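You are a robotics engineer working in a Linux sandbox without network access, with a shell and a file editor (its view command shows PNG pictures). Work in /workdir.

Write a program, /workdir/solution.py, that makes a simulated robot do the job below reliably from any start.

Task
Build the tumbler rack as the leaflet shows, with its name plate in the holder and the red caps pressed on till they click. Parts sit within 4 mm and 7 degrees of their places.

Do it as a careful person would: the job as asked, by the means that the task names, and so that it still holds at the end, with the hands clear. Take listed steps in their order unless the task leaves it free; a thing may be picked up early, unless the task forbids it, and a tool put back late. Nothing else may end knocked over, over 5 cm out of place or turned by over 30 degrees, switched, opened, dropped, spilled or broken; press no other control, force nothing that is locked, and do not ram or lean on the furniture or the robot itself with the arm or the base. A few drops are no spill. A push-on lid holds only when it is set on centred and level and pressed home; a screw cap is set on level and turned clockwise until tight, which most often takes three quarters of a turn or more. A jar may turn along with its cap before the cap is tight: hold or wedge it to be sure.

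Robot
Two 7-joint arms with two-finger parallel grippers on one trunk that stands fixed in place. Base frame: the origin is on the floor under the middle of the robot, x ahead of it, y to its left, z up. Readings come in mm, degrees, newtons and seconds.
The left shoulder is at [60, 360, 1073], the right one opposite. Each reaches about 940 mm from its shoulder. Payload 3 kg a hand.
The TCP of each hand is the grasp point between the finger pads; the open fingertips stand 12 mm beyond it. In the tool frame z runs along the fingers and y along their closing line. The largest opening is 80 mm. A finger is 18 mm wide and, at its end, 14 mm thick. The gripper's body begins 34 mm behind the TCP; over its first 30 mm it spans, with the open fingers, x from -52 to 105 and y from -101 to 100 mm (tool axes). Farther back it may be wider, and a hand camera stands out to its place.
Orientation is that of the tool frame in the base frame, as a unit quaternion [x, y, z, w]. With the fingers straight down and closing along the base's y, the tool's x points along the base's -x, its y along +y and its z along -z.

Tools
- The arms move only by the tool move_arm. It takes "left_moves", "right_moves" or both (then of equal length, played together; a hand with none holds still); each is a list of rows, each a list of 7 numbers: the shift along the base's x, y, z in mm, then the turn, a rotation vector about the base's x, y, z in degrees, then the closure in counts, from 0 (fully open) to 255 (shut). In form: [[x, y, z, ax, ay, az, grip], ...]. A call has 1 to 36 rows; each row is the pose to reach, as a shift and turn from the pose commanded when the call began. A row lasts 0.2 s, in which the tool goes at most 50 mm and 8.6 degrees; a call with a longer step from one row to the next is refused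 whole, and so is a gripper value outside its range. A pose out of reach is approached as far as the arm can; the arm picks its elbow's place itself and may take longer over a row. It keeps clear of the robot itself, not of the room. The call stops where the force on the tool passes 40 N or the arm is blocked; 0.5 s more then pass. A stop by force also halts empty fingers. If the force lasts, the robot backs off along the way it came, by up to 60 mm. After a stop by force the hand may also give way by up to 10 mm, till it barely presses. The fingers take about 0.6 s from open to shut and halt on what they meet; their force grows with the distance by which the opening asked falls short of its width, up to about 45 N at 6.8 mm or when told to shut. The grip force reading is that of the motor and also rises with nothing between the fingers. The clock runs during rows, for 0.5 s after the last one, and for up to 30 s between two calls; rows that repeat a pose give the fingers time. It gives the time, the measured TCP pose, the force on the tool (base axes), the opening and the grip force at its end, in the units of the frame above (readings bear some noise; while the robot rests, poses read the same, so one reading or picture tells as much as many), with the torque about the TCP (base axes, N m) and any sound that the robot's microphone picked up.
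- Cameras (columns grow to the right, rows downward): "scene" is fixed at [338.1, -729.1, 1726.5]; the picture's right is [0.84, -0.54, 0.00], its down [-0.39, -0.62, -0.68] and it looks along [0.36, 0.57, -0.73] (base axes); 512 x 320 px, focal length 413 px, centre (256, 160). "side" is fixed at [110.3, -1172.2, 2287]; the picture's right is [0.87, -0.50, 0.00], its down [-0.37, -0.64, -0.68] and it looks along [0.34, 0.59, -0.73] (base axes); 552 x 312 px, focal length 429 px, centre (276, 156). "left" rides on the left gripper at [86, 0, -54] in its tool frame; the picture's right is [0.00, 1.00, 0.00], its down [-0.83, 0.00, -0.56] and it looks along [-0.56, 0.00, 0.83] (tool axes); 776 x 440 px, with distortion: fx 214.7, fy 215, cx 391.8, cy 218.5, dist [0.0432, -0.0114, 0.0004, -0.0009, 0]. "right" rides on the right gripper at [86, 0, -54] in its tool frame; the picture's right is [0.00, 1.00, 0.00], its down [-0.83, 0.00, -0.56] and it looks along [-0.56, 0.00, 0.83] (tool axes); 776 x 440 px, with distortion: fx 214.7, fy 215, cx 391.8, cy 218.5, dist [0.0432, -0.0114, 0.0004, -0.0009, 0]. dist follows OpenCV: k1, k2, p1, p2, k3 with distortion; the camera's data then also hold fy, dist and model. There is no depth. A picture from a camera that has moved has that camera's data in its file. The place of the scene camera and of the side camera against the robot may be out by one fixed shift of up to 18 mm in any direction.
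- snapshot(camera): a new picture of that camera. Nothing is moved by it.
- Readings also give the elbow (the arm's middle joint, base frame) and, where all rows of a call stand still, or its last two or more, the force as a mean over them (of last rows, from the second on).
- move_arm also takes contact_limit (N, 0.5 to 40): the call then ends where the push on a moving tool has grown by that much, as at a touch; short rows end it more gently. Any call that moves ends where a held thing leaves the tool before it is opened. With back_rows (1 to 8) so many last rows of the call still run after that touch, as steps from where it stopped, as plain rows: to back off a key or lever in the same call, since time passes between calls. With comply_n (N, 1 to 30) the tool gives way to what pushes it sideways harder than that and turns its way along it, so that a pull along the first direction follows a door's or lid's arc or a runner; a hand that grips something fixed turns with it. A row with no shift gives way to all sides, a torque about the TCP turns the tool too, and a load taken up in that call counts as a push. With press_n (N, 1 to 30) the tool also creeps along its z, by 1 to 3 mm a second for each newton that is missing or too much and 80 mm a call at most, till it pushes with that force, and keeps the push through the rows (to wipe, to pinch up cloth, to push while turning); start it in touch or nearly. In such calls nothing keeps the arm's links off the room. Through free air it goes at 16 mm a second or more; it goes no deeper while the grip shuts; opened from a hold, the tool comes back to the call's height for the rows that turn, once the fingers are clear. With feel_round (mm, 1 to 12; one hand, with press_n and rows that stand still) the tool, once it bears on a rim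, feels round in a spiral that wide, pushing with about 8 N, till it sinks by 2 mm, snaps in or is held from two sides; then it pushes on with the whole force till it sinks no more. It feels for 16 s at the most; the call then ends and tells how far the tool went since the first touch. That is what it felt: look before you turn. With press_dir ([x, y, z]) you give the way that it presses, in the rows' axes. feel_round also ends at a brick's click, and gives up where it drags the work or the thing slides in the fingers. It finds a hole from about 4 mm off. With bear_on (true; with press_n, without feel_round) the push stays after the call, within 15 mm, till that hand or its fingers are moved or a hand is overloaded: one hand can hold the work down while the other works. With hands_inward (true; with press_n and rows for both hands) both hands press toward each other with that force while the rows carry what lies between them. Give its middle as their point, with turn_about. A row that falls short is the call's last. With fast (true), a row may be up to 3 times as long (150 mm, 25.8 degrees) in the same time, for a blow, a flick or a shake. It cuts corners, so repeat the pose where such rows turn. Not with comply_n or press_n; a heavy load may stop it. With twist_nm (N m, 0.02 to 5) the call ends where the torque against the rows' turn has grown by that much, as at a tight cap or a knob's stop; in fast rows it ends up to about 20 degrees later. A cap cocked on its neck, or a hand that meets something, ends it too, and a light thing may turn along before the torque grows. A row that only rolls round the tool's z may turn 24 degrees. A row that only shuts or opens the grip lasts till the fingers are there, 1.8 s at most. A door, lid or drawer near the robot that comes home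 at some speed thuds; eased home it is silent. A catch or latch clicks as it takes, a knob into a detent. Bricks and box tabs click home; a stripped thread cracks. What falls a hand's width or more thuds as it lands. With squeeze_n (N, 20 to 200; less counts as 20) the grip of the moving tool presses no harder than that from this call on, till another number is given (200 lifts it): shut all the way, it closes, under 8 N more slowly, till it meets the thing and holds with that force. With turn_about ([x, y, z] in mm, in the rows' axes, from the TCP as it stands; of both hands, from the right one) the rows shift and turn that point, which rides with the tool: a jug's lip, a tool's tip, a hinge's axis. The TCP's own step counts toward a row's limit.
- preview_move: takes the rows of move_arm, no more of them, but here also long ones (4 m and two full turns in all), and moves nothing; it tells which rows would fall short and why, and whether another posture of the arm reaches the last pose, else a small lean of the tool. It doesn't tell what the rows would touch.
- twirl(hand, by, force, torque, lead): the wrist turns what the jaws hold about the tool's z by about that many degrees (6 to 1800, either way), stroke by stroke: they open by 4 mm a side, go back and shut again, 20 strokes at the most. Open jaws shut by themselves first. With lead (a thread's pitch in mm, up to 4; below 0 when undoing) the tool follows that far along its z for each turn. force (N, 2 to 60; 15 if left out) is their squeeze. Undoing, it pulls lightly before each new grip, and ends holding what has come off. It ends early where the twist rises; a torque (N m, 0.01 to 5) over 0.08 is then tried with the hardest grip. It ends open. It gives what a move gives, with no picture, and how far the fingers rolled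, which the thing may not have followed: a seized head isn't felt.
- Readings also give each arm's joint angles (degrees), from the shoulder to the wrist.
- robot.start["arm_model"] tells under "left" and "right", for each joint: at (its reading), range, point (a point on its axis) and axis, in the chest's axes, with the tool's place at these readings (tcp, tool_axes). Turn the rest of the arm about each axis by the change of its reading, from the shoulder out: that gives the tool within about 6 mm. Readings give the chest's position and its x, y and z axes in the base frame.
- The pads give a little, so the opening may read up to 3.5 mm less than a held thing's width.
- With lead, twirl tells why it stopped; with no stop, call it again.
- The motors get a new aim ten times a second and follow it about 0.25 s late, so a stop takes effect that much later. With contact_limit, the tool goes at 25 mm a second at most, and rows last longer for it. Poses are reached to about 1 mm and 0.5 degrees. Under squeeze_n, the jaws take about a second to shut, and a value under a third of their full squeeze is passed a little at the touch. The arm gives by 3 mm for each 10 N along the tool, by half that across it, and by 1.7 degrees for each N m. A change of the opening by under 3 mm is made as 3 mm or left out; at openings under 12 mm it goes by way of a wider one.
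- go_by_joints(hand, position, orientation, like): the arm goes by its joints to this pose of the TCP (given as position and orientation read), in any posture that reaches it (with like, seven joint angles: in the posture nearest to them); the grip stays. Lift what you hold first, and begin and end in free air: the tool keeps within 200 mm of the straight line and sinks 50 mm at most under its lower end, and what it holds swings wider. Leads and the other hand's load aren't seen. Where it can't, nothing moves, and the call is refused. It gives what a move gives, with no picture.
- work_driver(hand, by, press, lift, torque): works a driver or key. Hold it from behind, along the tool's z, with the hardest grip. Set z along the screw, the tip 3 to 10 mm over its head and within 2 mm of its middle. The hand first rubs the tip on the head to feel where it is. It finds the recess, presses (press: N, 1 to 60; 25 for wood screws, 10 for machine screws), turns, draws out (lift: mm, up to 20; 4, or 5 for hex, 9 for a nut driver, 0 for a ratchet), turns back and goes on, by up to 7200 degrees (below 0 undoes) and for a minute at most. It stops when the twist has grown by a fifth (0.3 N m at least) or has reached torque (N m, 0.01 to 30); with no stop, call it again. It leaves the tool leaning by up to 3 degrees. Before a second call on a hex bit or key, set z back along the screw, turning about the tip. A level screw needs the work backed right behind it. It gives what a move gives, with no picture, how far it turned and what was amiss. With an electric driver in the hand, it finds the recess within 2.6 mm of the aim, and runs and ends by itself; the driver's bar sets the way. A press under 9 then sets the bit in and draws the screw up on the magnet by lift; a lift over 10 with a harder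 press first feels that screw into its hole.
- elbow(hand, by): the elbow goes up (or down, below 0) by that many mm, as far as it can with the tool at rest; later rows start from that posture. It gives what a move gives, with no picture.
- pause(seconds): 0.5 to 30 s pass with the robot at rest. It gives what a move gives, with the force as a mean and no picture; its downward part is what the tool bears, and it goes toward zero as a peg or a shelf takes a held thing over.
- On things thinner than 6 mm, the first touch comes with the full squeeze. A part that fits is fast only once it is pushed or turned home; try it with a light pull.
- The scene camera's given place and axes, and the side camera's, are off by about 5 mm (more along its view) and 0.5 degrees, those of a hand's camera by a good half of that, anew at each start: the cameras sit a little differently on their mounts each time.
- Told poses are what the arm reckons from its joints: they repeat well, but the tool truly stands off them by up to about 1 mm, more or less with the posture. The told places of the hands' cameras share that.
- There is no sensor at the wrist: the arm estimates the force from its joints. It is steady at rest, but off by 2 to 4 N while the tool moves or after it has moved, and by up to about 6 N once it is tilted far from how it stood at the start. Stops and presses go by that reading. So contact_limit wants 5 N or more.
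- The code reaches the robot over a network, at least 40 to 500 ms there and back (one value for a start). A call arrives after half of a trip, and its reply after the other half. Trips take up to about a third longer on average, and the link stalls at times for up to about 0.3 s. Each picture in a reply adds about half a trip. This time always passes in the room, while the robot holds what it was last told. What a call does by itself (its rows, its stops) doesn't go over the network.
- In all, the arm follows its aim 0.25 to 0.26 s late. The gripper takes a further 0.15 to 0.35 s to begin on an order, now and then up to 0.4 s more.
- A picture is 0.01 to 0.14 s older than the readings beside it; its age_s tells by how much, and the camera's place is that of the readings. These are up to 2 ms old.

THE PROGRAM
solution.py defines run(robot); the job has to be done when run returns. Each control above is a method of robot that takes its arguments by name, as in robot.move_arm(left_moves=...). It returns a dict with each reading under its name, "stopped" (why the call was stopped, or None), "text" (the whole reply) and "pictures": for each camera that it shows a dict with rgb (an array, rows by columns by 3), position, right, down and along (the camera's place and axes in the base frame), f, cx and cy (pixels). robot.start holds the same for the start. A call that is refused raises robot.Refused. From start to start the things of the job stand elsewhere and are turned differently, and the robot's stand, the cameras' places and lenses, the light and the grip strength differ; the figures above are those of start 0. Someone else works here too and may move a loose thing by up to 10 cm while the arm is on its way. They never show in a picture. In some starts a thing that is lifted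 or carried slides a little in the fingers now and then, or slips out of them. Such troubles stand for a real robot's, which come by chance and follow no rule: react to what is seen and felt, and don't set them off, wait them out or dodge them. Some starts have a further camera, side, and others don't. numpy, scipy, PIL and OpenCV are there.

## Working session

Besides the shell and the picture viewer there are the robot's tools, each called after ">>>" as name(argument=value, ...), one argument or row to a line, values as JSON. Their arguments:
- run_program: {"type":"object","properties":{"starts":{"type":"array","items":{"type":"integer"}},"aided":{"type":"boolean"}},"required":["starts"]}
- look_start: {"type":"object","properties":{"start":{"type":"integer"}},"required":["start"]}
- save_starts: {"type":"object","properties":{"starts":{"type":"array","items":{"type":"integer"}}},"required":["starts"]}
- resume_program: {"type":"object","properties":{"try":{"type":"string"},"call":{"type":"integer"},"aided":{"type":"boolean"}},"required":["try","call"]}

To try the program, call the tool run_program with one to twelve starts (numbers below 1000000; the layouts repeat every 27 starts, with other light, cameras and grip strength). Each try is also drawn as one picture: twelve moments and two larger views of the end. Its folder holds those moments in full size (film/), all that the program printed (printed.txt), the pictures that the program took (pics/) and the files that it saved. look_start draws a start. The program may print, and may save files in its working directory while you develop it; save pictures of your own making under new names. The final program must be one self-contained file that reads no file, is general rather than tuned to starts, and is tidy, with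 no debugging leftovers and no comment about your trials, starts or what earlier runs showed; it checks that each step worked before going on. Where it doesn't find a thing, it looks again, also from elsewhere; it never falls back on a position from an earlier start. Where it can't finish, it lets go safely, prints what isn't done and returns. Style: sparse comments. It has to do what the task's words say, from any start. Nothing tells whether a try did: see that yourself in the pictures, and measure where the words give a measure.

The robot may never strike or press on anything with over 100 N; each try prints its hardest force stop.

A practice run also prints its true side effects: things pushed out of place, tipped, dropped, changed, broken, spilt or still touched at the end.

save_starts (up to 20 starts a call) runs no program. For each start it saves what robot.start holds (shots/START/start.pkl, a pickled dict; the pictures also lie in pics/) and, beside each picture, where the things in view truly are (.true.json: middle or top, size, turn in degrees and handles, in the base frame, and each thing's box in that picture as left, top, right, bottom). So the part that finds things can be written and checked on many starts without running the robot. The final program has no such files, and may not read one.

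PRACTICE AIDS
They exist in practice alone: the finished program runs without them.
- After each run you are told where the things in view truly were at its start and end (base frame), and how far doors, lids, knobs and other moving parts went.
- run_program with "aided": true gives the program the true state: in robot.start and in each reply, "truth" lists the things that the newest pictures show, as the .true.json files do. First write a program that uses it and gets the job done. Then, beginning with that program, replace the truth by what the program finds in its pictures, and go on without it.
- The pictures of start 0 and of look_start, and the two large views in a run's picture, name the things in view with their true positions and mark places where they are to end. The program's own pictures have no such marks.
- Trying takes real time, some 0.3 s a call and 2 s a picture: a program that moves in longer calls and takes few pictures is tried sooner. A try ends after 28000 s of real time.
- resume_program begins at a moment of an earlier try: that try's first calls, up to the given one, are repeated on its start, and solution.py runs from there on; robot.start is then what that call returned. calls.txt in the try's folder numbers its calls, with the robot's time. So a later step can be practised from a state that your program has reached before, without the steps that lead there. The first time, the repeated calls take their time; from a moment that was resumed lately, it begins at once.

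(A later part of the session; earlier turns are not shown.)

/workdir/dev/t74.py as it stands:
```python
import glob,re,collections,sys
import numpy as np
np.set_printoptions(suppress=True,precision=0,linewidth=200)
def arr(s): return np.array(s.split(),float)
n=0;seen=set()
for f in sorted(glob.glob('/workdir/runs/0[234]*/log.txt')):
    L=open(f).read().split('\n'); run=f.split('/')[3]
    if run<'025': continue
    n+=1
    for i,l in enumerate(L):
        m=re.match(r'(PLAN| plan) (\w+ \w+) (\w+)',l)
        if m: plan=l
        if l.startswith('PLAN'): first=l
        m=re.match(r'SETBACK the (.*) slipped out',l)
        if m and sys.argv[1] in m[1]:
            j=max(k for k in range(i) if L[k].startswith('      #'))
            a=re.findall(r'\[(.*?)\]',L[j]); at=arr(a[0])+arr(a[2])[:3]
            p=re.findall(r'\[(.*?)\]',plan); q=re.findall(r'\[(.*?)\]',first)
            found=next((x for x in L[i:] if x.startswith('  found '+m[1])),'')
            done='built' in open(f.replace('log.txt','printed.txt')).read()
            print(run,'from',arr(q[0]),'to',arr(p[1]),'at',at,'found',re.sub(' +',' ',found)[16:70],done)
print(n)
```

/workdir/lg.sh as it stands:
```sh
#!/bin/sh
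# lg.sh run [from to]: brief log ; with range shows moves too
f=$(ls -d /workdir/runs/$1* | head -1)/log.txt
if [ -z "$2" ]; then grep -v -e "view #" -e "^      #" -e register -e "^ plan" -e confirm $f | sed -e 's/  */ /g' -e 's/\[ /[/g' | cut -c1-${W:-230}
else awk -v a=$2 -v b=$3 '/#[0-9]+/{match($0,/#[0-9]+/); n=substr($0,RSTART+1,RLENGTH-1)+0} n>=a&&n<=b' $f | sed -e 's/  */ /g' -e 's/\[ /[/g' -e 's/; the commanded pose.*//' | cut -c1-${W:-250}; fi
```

```bash
cd /workdir; n=$(grep -n "SETBACK an arm" runs/040_start2103/log.txt | head -1 | cut -d: -f1); sed -n "$((n-22)),$((n+40))p" runs/040_start2103/log.txt | sed -e 's/  */ /g' -e 's/; the commanded pose.*//' -e 's/the force on the tool changed by as much as was asked/LIMIT/' | cut -c1-290
```

```text
 held 0.69 [68.7] 80 [-0.3 -0.1 -0.7 0.4 0.4 -0.2] [0.7 0.3 0.3 0.2 0.7 0.7] [0. 0. 0.]
 #75 t132 r 2 [ 822.2 -111.9 849.3] [ 1. -21. 2.] err [ 0.1 -0.7 0.1 -0.2 0.5 -0.3] F [1. 0.1 0.7] M gap 27.90 q [ 34 56 -21 76 18 32 9] 
 #76 t134 r 2 [ 822.2 -111.9 823.3] [ 1. -21. 2.] err [ 0.4 0.4 3.6 0. -0.2 -0.1] F [-1.1 -1. 6.8] M [-0.1, 0.18, 0.12] gap 27.90 q [ 34 58 -20 76 19 30 9] {'contact_limit': 10} 
 lowered [ 0.6 0.5 0.6 0. -0.2 -0.1]
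 #77 t135 r 1 [ 822.6 -111.5 826.9] [ 1. -21. 2.] err [-0.1 0. -0.1 0. -0. -0. ] F [-0.5 -0.2 2.2] M gap 40.80 q [ 34 58 -20 76 19 30 9] 
 #78 t137 r 4 [ 822.5 -112.1 891.8] [ 1. -21. 2.] err [-0. 0.4 -4. -0. 0. 0. ] F [-0.5 -1.1 -0.1] M gap 40.80 q [ 35 52 -22 78 17 34 10] 
 view #79 right
 register again right 0.85 0.62 263 [-0.2 -0.1 -0.1 0.1 -0. 0.2]
 seated 0.74 free 0.74 [ 0.4 0.4 -0.2 0. -0.1 -0.6]
 inspect corner post 0.74 120 1.00 [ 0.2 0.4 -0.1 -0. -0. -0.4]
MARK 79 351 s real
PLAN corner post right 206.47 from [ 923.6 -384. 747.4] yaw -99.9 tilt 0.1 to [578. 115.5 746. ] yaw -87.9 tilt 0.0 seat grasp [ 0. 0. 82.] (28, 40) [ -5. -30. 0. -10.] [ 1. -30. 0. 2.] 26.31 165.89
 #82 t141 r 11 [ 923.4 -384. 884.4] [ -5. -30. -10.] err [-0.8 -0.1 1. -0. 0.2 0.3] F [ 0.2 -0.7 1.9] M gap 40.80 q [ 11 62 -20 61 20 29 1] 
 view #83 right
 confirm corner post 0.74 130 1.00 [ 1.3 -0.5 0.4 -0. 0.1 -0.1]
 #84 t142 r 1 [ 924.8 -384.4 876.8] [ -5. -30. -10.] err [-0.4 0.5 1.6 0.1 -0.1 -0.2] F [-1.6 -1.6 0.6] M gap 40.80 q [ 11 64 -20 60 20 29 2] 
 #85 t144 r 2 [ 924.8 -384.4 829.8] [ -5. -30. -10.] err [ 0.3 -0.4 -1. -0. -0.1 0.3] F [-0.1 -0.2 1.1] M [-0.07, 0.08, 0.02] gap 40.80 q [ 10 70 -18 56 20 27 2] {'contact_limit': 8} 
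 #86 t146 r 1 [ 924.9 -384.5 829.5] [ -5. -30. -10.] err [ 0.1 -0.2 -1.4 -0. -0.1 0.2] F [-0.1 0. 1.3] M gap 27.50 q [ 10 70 -18 56 20 27 2] 
 #87 t147 r 3 [ 924.9 -384.6 857.1] [ -5. -30. -10.] err [ 0.4 -0.5 -1. 0. 0.1 0.2] F [-0.2 -0.7 -1.2] M gap 27.50 q [ 11 67 -21 58 23 28 0] 
 plan corner post right 0.68 from [ 924.9 -385.1 775.8] yaw -99.6 tilt 0.1 to [578. 115.5 746. ] yaw -87.9 tilt 0.0 seat grasp [ 0. 0.2 80.3] (28, 80.0) [ -5. -30. 0. -10.] [ 1. -30. 0. 2.] 27.75 165.61
 #89 t153 r 26 [578.2 115.6 866.3] [ 1. -30. 2.] err [-0.2 -0.4 -0.8 0.1 0.1 -0.2] F [ 0.8 -1.7 0.4] M gap 27.20 q [ 85 47 -43 107 18 17 39] 
 #90 t154 r 1 [578.2 115.6 856.3] [ 1. -30. 2.] err [ 0.2 -0.1 9. 0.1 0.1 -0.2] F [ 0.3 -1.2 1.7] M [-0.03, 0.0, 0.04] gap 27.20 q [ 85 47 -43 107 18 17 39] {'contact_limit': 9} stopped in row 1 (right hand): LIMIT
SETBACK an arm was stopped 
 #91 t155 r 2 [578.4 115.5 900.3] [ 1. -30. 2.] err [-0.4 0. -0.3 0. 0. -0. ] F [-0.6 -0.3 -0.1] M gap 0.00 q [ 87 43 -45 108 16 20 39] stopped in row 2 (right hand): the held thing left the tool
 #92 t156 r 1 [578. 115.5 900. ] [ 1. -30. 2.] err [0.2 0.1 0.1 0. 0. 0. ] F [-0.7 -0.3 -0.1] M gap 12.90 q [ 87 43 -45 108 16 20 39] heard: thud
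 #93 t158 r 4 [578.2 115.5 965.1] [ 1. -30. 2.] err [-0.3 -0.3 -0.2 0. 0. -0. ] F [-0.7 -1.3 -0.4] M gap 12.90 q [ 91 37 -51 108 13 26 40] 
MARK 93 390 s real
 #94 t162 r 17 [ 540. -430. 1010.] [ 0. -0. -0.] err [ 0.2 -0.3 -0.1 0.2 0.1 0.1] F [0. 0.8 0. ] M gap 12.90 q [ 72 -28 -76 134 -33 58 16] 
 unwound right [-1.9, -6.2, -6.4, 135.3, -0.6, 51.0, -8.1]
 #96 t167 l 8 [600. 180. 997.] [ -0. -0. -20.] err [ 0.2 0.5 -0.5 0. 0.1 -0. ] F [-0.6 -0.8 -1. ] M gap 79.90 q [ 17 8 2 119 0 52 -1] 
 view #97 left
 #98 t169 l 6 [590. 20. 997.] [-0. -0. -0.] err [-0.6 0.1 -0.2 -0. 0. 0.2] F [ 0.8 -0.6 1.4] M gap 79.90 q [ 28 18 6 106 -2 56 34] 
 view #99 left
 #100 t173 l 14 [ 540. 430. 1010.] [ 0. -0. 0.] err [0.4 0.4 0.2 0.1 0.2 0.1] F [ 0.2 -1.6 0.1] M gap 79.90 q [ 5 -6 -13 135 -2 51 -7] 
 #101 t176 r 12 [590. -20. 997.] [ 0. -0. 0.] err [-0.4 -0.5 -0.1 0.1 0.2 -0.1] F [-0.2 -0.4 0.2] M gap 79.90 q [ 20 18 13 106 -5 56 36] 
 view #102 right
 register left 0.83 0.62 1011 [-1.3 0.1 0.4 -0. 0.1 -0.1]
 mat left 0.74 507 0.74 [ 1. -0.8 -0. -0. -0. -0. ]
 mat right 0.82 601 0.81 [ 0.1 0.1 0.1 0. -0. -0.1]
 #103 t182 l 15 [730. 240. 997.] [ -0. 0. -95.] err [ 0.2 -0.5 0.1 0. 0.2 0.1] F [-1.1 -0.3 -0.1] M gap 79.90 q [ 12 27 -2 92 1 61 -85] 
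 view #104 left
 #105 t186 r 14 [ 540. -430. 1010.] [ 0. -0. -0.] err [-0.7 -0.6 0.2 -0.3 -0.1 0.1] F [0. 0.4 0.3] M gap 79.90 q [ -3 -6 -6 136 -1 51 -8] 
 #106 t188 l 8 [720. 90. 997.] [ -0. -0. -55.] err [-0.2 -0.3 -0.2 0.4 0. -0. ] F [ 0.1 -0.9 -0.5] M gap 79.90 q [ 25 33 -4 82 2 65 -34] 
 view #107 left
 register left 0.84 0.62 1093 [-0.1 0.9 0.2 0. 0. -0.1]
 mat left 0.71 649 0.71 [ 0.5 -0.8 -0. -0. -0. -0. ]
 mat right 0.80 879 0.80 [-0.1 0.2 0. 0. 0. -0.1]
 not corner post [692. 340.3 761.1] yaw 94.3 tilt 90.0 0.43 101 0.53 0 ['lower divider']
 not corner post [689.4 306.2 762. ] yaw 99.6 tilt 90.0 0.32 75 0.50 0 ['lower divider', 'lower divider']
 #108 t204 l 9 [600. 380. 997.] [ -0. -0. -30.] err [-0.1 0.5 0.2 0.1 -0.1 -0.3] F [-1.4 -1. -1.2] M gap 79.90 q [ 12 4 -15 126 1 51 -33] 
 view #109 left
 #110 t207 r 11 [720. -90. 997.] [ 0. -0. 55.] err [-0.4 0.3 -0.1 0.1 0.1 -0.1] F [-0.6 -0.3 0.1] M gap 79.90 q [ 14 34 10 82 -6 65 -29] 
 view #111 right
 #112 t209 r 8 [ 600. -180. 997.] [ 0. -0. 20.] err [-0.3 -0.5 -0.2 -0.1 -0.2 -0.1] F [-0.8 -1. 0. ] M gap 79.90 q [ 13 8 6 120 -1 52 -1] 
 view #113 right
 register left 0.85 0.62 1093 [-0. 0. 0.2 0. 0. -0. ]
 mat left 0.70 1097 0.70 [ 0.2 -0.1 0. -0. 0. -0. ]
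 mat right 0.77 1286 0.77 [-0.2 1. 0.1 0. 0. -0. ]
 not corner post [904.6 517. 753.9] yaw -28.2 tilt 90.0 0.43 65 0.49 0 []
 not corner post [885.8 517.8 754. ] yaw 138.7 tilt 90.0 0.35 135 0.41 0 []
 #114 t231 l 8 [780. 280. 997.] [ 0. -0. 10.] err [ 0.2 -0.5 -0.1 -0. 0.1 -0. ] F [-1.4 -1.5 0.7] M gap 79.90 q [ 18 37 -16 78 10 67 11] 
 view #115 left
 #116 t233 l 6 [750. 440. 997.] [ -0. -0. -20.] err [-0.4 0.3 -0.1 -0.3 -0.2 -0. ] F [-0.3 0.6 -0.4] M gap 79.90 q [ 4 30 -14 88 8 63 -31] 
```

```bash
cd /workdir && python3 dev/t74.py "corner post" | cut -c1-150; python3 dev/t74.py "plate" | cut -c1-150; grep -l "on the floor" runs/0[234]*/*.txt 2>/dev/null | head; ls runs/040_start2103 | grep -v pkl
```

```text
028_start16 from [ 788. -309.  748.] to [825. 117. 746.] at [ 787. -309.  858.] found st [ 798. -185.4 748.5] yaw 158.2 tilt 0.0 0.88 469 1. False
028_start18 from [ 826. -421.  748.] to [ 784. -130.  746.] at [ 825. -420.  858.] found st [ 719. -243.7 769.1] yaw 33.3 tilt 98.0 0.75 1232 0 False
028_start2 from [ 944. -342.  740.] to [580. 121. 746.] at [ 778. -167.  862.] found st [ 825.7 -240.6 762.1] yaw 28.4 tilt 90.0 0.77 492 0 False
028_start4 from [ 844. -330.  748.] to [826. -57. 746.] at [ 844. -331.  858.] found st [ 738.5 -176.1 758. ] yaw 172.8 tilt 78.6 0.76 420  False
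028_start4 from [ 843. -172.  748.] to [583. 170. 746.] at [ 842. -173.  857.] found  False
028_start8 from [ 783. -483.  740.] to [ 822. -120.  746.] at [ 783. -484.  849.] found st [ 745.8 -432.3 759.2] yaw -143.5 tilt 80.0 0.65 502 False
029_start1 from [ 905. -313.  748.] to [ 581. -119.  746.] at [ 904. -313.  858.] found st [ 582.3 -119.4 746.4] yaw 1.7 tilt 0.3 0.85 504 1.0 True
029_start10 from [ 792. -265.  748.] to [816. 118. 746.] at [ 791. -264.  859.] found st [ 797.8 -117.5 777.4] yaw 11.7 tilt 90.0 0.61 435 1 False
029_start10 from [ 789. -434.  748.] to [ 816. -118.  746.] at [ 816. -118.  858.] found st [ 817.9 -117.3 745.9] yaw 179.8 tilt 0.7 0.84 500 0 False
029_start12 from [ 766. -397.  740.] to [ 660. -151.  748.] at [ 766. -396.  849.] found st [ 759.6 -340.4 761.7] yaw 49.3 tilt 90.0 0.82 437 0 False
029_start3 from [ 865. -192.  749.] to [818. 125. 746.] at [814. 124. 859.] found st [818.6 124.2 745.9] yaw -178.7 tilt 0.4 0.80 500 0. False
029_start3 from [ 770. -314.  748.] to [ 827. -111.  746.] at [ 769. -313.  858.] found st [ 828.3 -109.3 745.4] yaw 93.1 tilt 0.4 0.84 465 0. False
029_start5 from [ 826. -220.  748.] to [ 829. -109.  746.] at [ 826. -221.  857.] found st [ 829.3 -108.2 746.2] yaw -87.2 tilt 0.3 0.85 499 0 False
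032_start17 from [ 865. -192.  750.] to [790. 125. 746.] at [ 864. -191.  860.] found st [791.6 124. 746.2] yaw -179.1 tilt 0.8 0.81 478 0.9 True
032_start17 from [ 946. -395.  740.] to [554. 124. 746.] at [ 946. -395.  851.] found st [ 639.3 -218.6 762.4] yaw 107.9 tilt 89.9 0.73 450  True
032_start24 from [ 865. -378.  749.] to [814. 117. 746.] at [ 866. -378.  859.] found st [ 741.5 -207. 756.2] yaw -0.8 tilt 71.9 0.69 430 0. False
032_start24 from [ 923. -384.  748.] to [579. 117. 746.] at [ 924. -384.  866.] found st [ 899.5 -322.5 766.5] yaw -6.9 tilt 96.1 0.75 394 0 False
033_start23 from [ 802. -536.  740.] to [835.  69. 746.] at [ 802. -537.  851.] found st [835.7 67.8 746.7] yaw 179.7 tilt 0.4 0.83 464 0.93 False
033_start23 from [ 921. -527.  740.] to [ 833. -167.  746.] at [ 921. -527.  850.] found st [ 804.5 -384.4 762.4] yaw -10.3 tilt 90.0 0.64 440  False
033_start5 from [ 955. -463.  740.] to [ 587. -121.  746.] at [ 955. -462.  851.] found st [ 617.5 -170.8 777.8] yaw 20.8 tilt 90.0 0.71 464 0 False
035_start449 from [ 952. -323.  739.] to [ 550. -108.  746.] at [ 877. -286.  865.] found st [ 940.3 -284.8 767.3] yaw -85.4 tilt 86.1 0.75 533  True
035_start508 from [ 944. -463.  740.] to [ 573. -130.  746.] at [ 604. -163.  867.] found st [1018.4 -38.7 780.3] yaw -167.0 tilt 79.4 0.54 155  False
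035_start654 from [ 938. -360.  740.] to [584. 113. 746.] at [591. 103. 867.] found st [644.9 60.2 778.4] yaw 39.1 tilt 90.1 0.88 398 0.99 True
038_start1142 from [ 865. -242.  749.] to [823. 109. 746.] at [845. -71. 867.] found st [ 824.4 -336.8 762.2] yaw -162.2 tilt 90.2 0.78 405 True
039_start1244 from [ 936. -421.  740.] to [ 582. -119.  746.] at [ 936. -419.  852.] found  True
117
028_start11 from [ 685. -286.  749.] to [ 695. -130.  746.] at [ 684. -286.  818.] found  False
028_start16 from [ 685. -286.  748.] to [562.   5. 746.] at [ 608. -102.  827.] found e [590.8 10.8 739.3] yaw -90.2 tilt 90.4 0.68 273 0.50 False
028_start9 from [ 689. -282.  748.] to [566.   3. 746.] at [ 688. -282.  818.] found e [590.6 10.1 739.3] yaw -89.8 tilt 90.4 0.62 307 0.50 False
029_start1 from [ 685. -286.  749.] to [555.  -1. 746.] at [ 685. -285.  819.] found e [ 562.6 -172.3 742.6] yaw -21.6 tilt 90.1 0.81 372 0 True
029_start20 from [ 685. -235.  748.] to [560.  39. 746.] at [560.  38. 818.] found  False
029_start3 from [ 685. -285.  748.] to [562.  -2. 746.] at [562.  -2. 818.] found e [562.7 -2.3 745.7] yaw -87.7 tilt 0.1 0.86 654 0.50  False
029_start7 from [ 681. -285.  748.] to [532.  15. 746.] at [ 681. -285.  818.] found  False
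032_start13 from [ 685. -285.  748.] to [820.   1. 746.] at [ 686. -284.  817.] found  False
032_start17 from [ 685. -285.  748.] to [ 674. -136.  746.] at [ 675. -136.  818.] found e [ 673.8 -136. 746.1] yaw -179.6 tilt 0.0 0.86 240 0. True
032_start21 from [ 686. -286.  748.] to [814.   2. 746.] at [ 686. -286.  817.] found  False
032_start6 from [ 685. -335.  748.] to [569.  -6. 746.] at [ 686. -335.  817.] found  False
033_start10 from [ 686. -336.  748.] to [557.   1. 746.] at [557.   0. 817.] found e [557.8 0.7 746.1] yaw 89.7 tilt 0.1 0.85 223 0.50 1  True
033_start23 from [ 686. -386.  748.] to [575. -46. 746.] at [ 686. -386.  818.] found e [573.9 -59.7 760.8] yaw 91.3 tilt 18.4 0.79 287 0.50 False
033_start5 from [ 685. -334.  748.] to [559.  -4. 746.] at [ 685. -335.  818.] found e [560.3 -2.9 745.9] yaw 91.7 tilt 0.2 0.92 227 0.50 1 False
117
calls.txt
film
film.png
log.txt
pics
printed.txt
solution.py
```

```bash
cd /workdir && for s in 2327 2575; do echo == $s; W=230 ./lg.sh 040_start$s | grep -B7 -A8 "SETBACK no way"; done; W=300 ./lg.sh 040_start2827 13 30 | grep -v view; W=200 ./lg.sh 035_start508 | grep -m1 -B4 SETBACK
```

```text
== 2327
MARK 339 1338 s real
PLAN post cap right 201.81 from [761.6 -486.6 739.8] yaw -0.1 tilt 0.1 to [582.2 117.9 844. ] yaw 0.1 tilt 0.0 seat grasp [0. 0. 13.8] (34, 52) [-0. -0. 0. 90.] [0. 0. -0. 90.] 84.58 99.41
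 still 0.85 slid 0.88
 held 0.85 [84.7] 26 [-0.3 -0.1 -0.5 0.1 -1.3 0. ] [1.7 0.3 1.7 0.7 1.8 0.8] [0. 0. 0.]
 lowered [0.1 0.6 0.1 0.1 0. 0.3]
 pressed [2.3 2.8 -1.7 0.7 -0.7 0.1] True
MARK 357 1398 s real
SETBACK no way is found to bring the next post cap to its place 
MARK 357 1398 s real
 mat left 0.90 488 0.90 [-0.6 0.5 0.2 0. 0. -0. ]
 mat right 0.83 557 0.84 [-0.6 0.1 -0.2 0. 0. -0. ]
 mat left 0.88 702 0.89 [-0.2 0.1 0.2 0. 0. 0. ]
 mat right 0.83 771 0.84 [-0.3 0. -0.2 0. 0. -0. ]
 mat left 0.87 1184 0.88 [-0.3 0.3 0.2 0. 0. 0.1]
 mat right 0.80 971 0.81 [-0.2 0.2 -0.2 0. -0. 0. ]
 mat left 0.85 1704 0.85 [-0.5 0.5 0.3 -0. 0. 0. ]
== 2575
MARK 359 1284 s real
PLAN post cap right 202.68 from [776.5 -491. 740.4] yaw -2.5 tilt 0.0 to [576.9 116.8 844. ] yaw 75.2 tilt 0.0 seat grasp [0. 0. 13.8] (34, 52) [-0. 0. 0. -77.] [0. -0. 0. 0.] 69.14 103.99
 still 0.69 slid 0.77
 held 0.69 [69.5] 28 [0.4 0.3 1.2 0.1 -0.8 0. ] [1.6 0.3 1.8 0.7 2. 0.8] [-0. 0.1 -0. ]
 lowered [0.6 0.4 2.5 -0.1 0.2 -0.1]
 pressed [2. 1.1 -2.3 0.2 -0.2 0.1] True
MARK 377 1357 s real
SETBACK no way is found to bring the next post cap to its place 
MARK 377 1358 s real
 unwound right [-2.6, -6.2, -5.7, 135.4, -0.9, 51.0, -7.8]
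 mat left 0.80 558 0.79 [0.5 1.5 0.1 0. 0. 0. ]
 mat right 0.81 536 0.83 [0.8 0.8 -0.1 0. -0. 0. ]
 mat left 0.83 811 0.83 [0.3 0.9 0.1 0. 0. -0. ]
 mat right 0.78 722 0.79 [0.4 0.8 -0.2 0. 0. -0. ]
 mat left 0.85 1292 0.85 [0.1 1.2 0.1 0. 0. -0. ]
 mat right 0.75 932 0.77 [0.1 1.1 -0.1 0. 0. 0. ]
 #13 t45 l 8 [744.2 81. 886. ] [0. -0. 11.] err [-0.4 0.1 1.1 0.1 0. -0.1] F [0.2 0.4 0.7] M gap 68.00 q [23 46 -1 77 1 57 33] 
 register left 0.84 0.62 664 [-0.1 -0.1 0.8 -0. 0.1 0. ]
 #15 t47 l 4 [744.1 80.9 786. ] [0. -0. 11.] err [0.4 0.3 0.1 0.1 0. -0.1] F [-0.7 -0.4 0.2] M gap 68.00 q [23 56 -1 75 1 49 33] 
 #16 t49 l 6 [744.1 80.9 772. ] [0. -0. 11.] err [0.7 -0.3 4.5 0.1 0. -0.1] F [-0.8 0.5 1.6] M [0.05, 0.12, 0.12] gap 68.00 q [23 57 -1 75 1 48 33] {'contact_limit': 6} stopped in row 6 (left hand): the force on the tool changed by as much as was asked
 register left 0.71 0.52 360 [-76.8 11. 0.1 0.1 0. 0.5]
SETBACK the rack floor is no longer where it was 
 #18 t52 l 1 [744.8 80.6 776.5] [0. 0. 11.] err [-0.6 0.8 -0.1 0. 0. -0. ] F [-1.2 0.4 2. ] M gap 80.00 q [23 57 -1 75 1 48 33] 
 #19 t54 l 4 [744.2 81.3 841.4] [0. 0. 11.] err [-0. 0.2 -0.4 -0. -0. 0. ] F [-1.2 0.8 0. ] M gap 80.00 q [23 50 -1 77 1 53 33] 
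floor off [-10.3 -58.5 0. 0. 0. -11.5]
 #20 t56 l 6 [667.4 91.5 886. ] [0. -0. 12.] err [-0.1 -0.3 -0.2 0.1 -0.1 -0.2] F [-0.2 0.8 0.2] M gap 68.00 q [24 32 -1 101 0 47 35] 
 register left 0.84 0.62 664 [0.1 -0.9 0.5 0. 0. -0.2]
 #22 t58 l 4 [667.5 90.7 786. ] [0. -0. 11.] err [-0.3 -0.2 0.8 -0.2 -0. 0.2] F [-0.8 0.8 0.1] M gap 68.00 q [24 43 0 99 1 38 35] 
 #23 t60 l 6 [667.5 90.7 772. ] [0. -0. 11.] err [-0.1 -0.4 4.3 -0.1 -0. 0.2] F [0.5 0.9 0.6] M [-0.07, 0.15, -0.07] gap 68.00 q [24 44 0 99 1 37 35] {'contact_limit': 6} stopped in row 6 (left hand): the force on the tool changed by as much as was asked
 register left 0.73 0.62 383 [-0.3 0.1 -0. 0. 0.1 0. ]
 #25 t62 l 8 [655.5 37.6 776.3] [0. -0. 0.] err [8.1 27.6 -0.1 -0. -0.1 5.8] F [-1.7 -0.2 0.9] M [0.1, -0.05, 0.11] gap 68.00 q [26 46 1 97 -1 38 32] {'press_n': 10, 'press_dir': [0, 0, -1]} stopped in row 6 (left hand): the force on the tool passed its limit at 40 N (the readings are from after the
 #26 t64 l 3 [663.6 65.2 892.8] [0. -0. 6.] err [0.4 0.2 -0.3 0. -0. -0. ] F [0. 0.7 -0.1] M gap 68.00 q [25 33 1 98 -1 48 32] 
 register left 0.82 0.62 676 [-1.4 -16.2 -0.4 -0. -0. -1. ]
floor off [-8.9 -41.5 0. 0. 0. -10.4]
 #28 t68 l 13 [540. 430. 1010.] [0. -0. 0.] err [0.8 0.3 0.8 0. -0.1 0. ] F [-0.1 1.4 -0.8] M gap 68.00 q [4 -6 -12 135 -2 51 -7] 
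 #29 t71 r 11 [665.8 75.2 886. ] [0. -0. 10.] err [0. 0.5 0.8 -0. 0.2 -0.2] F [1.4 -1. 0.9] M gap 68.00 q [32 48 5 74 -4 59 28] 
 register right 0.84 0.62 657 [-0.4 -0. 1. -0.1 0.1 0.1]
 seated 0.79 free 0.80 [0.1 -0.1 1.1 0. 0.3 -0. ]
 inspect corner post 0.79 68 1.00 [0.4 -0.5 0.1 -0.4 0.1 0.1]
MARK 103 403 s real
PLAN corner post right 207.10 from [944. -462.8 740.3] yaw 25.3 tilt 0.1 to [573.2 -129.8 746. ] yaw 89.3 tilt 0.0 seat grasp [0. 0. 82.] (39.6, 61.6) [-14. -38. 0. -20.] [28. -29. 0. 44.] 12.28 327.5
SETBACK the corner post slipped out 
```

```bash
cd /workdir && ls && W=230 ./lg.sh 040_start2327 | grep -B12 -A40 "SETBACK no way" | cut -c1-230
```

```text
__pycache__
cfg.json
dev
final.py
lb.sh
lg.sh
mk.sh
pics
resume
rs.sh
runs
shots
solution.py
src
start0
up.py
v
PLAN post cap right 202.81 from [824. -279.6 748.2] yaw 1.6 tilt 0.0 to [818.3 -117.4 844. ] yaw 0.1 tilt 0.0 seat grasp [0. 0. 15.2] (34, 52) [0. -10. 0. 2.] [0. -10. 0. 0.] 62.47 43.66
 still 0.81 slid 0.82
 held 0.81 [81.3] 28 [-0.7 -0. -0.5 0. -1.6 -0. ] [1.7 0.3 1.4 0.7 2.2 0.8] [0. -0. 0.]
 lowered [0.9 -0.3 1.4 0. -0.5 -0.1]
 pressed [4.1 0.8 -3. 0.5 -0.9 0.1] True
MARK 339 1338 s real
PLAN post cap right 201.81 from [761.6 -486.6 739.8] yaw -0.1 tilt 0.1 to [582.2 117.9 844. ] yaw 0.1 tilt 0.0 seat grasp [0. 0. 13.8] (34, 52) [-0. -0. 0. 90.] [0. 0. -0. 90.] 84.58 99.41
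 still 0.85 slid 0.88
 held 0.85 [84.7] 26 [-0.3 -0.1 -0.5 0.1 -1.3 0. ] [1.7 0.3 1.7 0.7 1.8 0.8] [0. 0. 0.]
 lowered [0.1 0.6 0.1 0.1 0. 0.3]
 pressed [2.3 2.8 -1.7 0.7 -0.7 0.1] True
MARK 357 1398 s real
SETBACK no way is found to bring the next post cap to its place 
MARK 357 1398 s real
 mat left 0.90 488 0.90 [-0.6 0.5 0.2 0. 0. -0. ]
 mat right 0.83 557 0.84 [-0.6 0.1 -0.2 0. 0. -0. ]
 mat left 0.88 702 0.89 [-0.2 0.1 0.2 0. 0. 0. ]
 mat right 0.83 771 0.84 [-0.3 0. -0.2 0. 0. -0. ]
 mat left 0.87 1184 0.88 [-0.3 0.3 0.2 0. 0. 0.1]
 mat right 0.80 971 0.81 [-0.2 0.2 -0.2 0. -0. 0. ]
 mat left 0.85 1704 0.85 [-0.5 0.5 0.3 -0. 0. 0. ]
 mat right 0.84 1921 0.84 [-0.1 0.2 -0. 0. 0. 0. ]
 found post cap [938.5 -376.6 744.1] yaw 17.0 tilt 15.4 0.73 359 0.86 0 []
PLAN post cap right 216.25 from [938.5 -376.6 744.1] yaw 17.0 tilt 15.4 to [582.6 -118.9 844. ] yaw -29.8 tilt 0.0 seat grasp [-3.4 0.9 17.9] (34, 44) [1. -37. 0. 182.] [-37. -37. 0. 135.] 5.67 259.44
 still 0.95 slid 0.96
 held 0.95 [95.2] 25 [-0.2 -0.1 -0.5 0. -0.3 0. ] [0.9 0.3 0.7 0.8 5.2 0.8] [0. 0. 0.]
 lowered [-0.3 -0.2 1.1 0.2 -0.1 -0. ]
 pressed [-0.2 0.2 -4.2 0.1 -0.5 -0.1] True
 unwound right [-3.6, -6.1, -4.6, 135.4, -0.4, 51.0, -8.2]
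```

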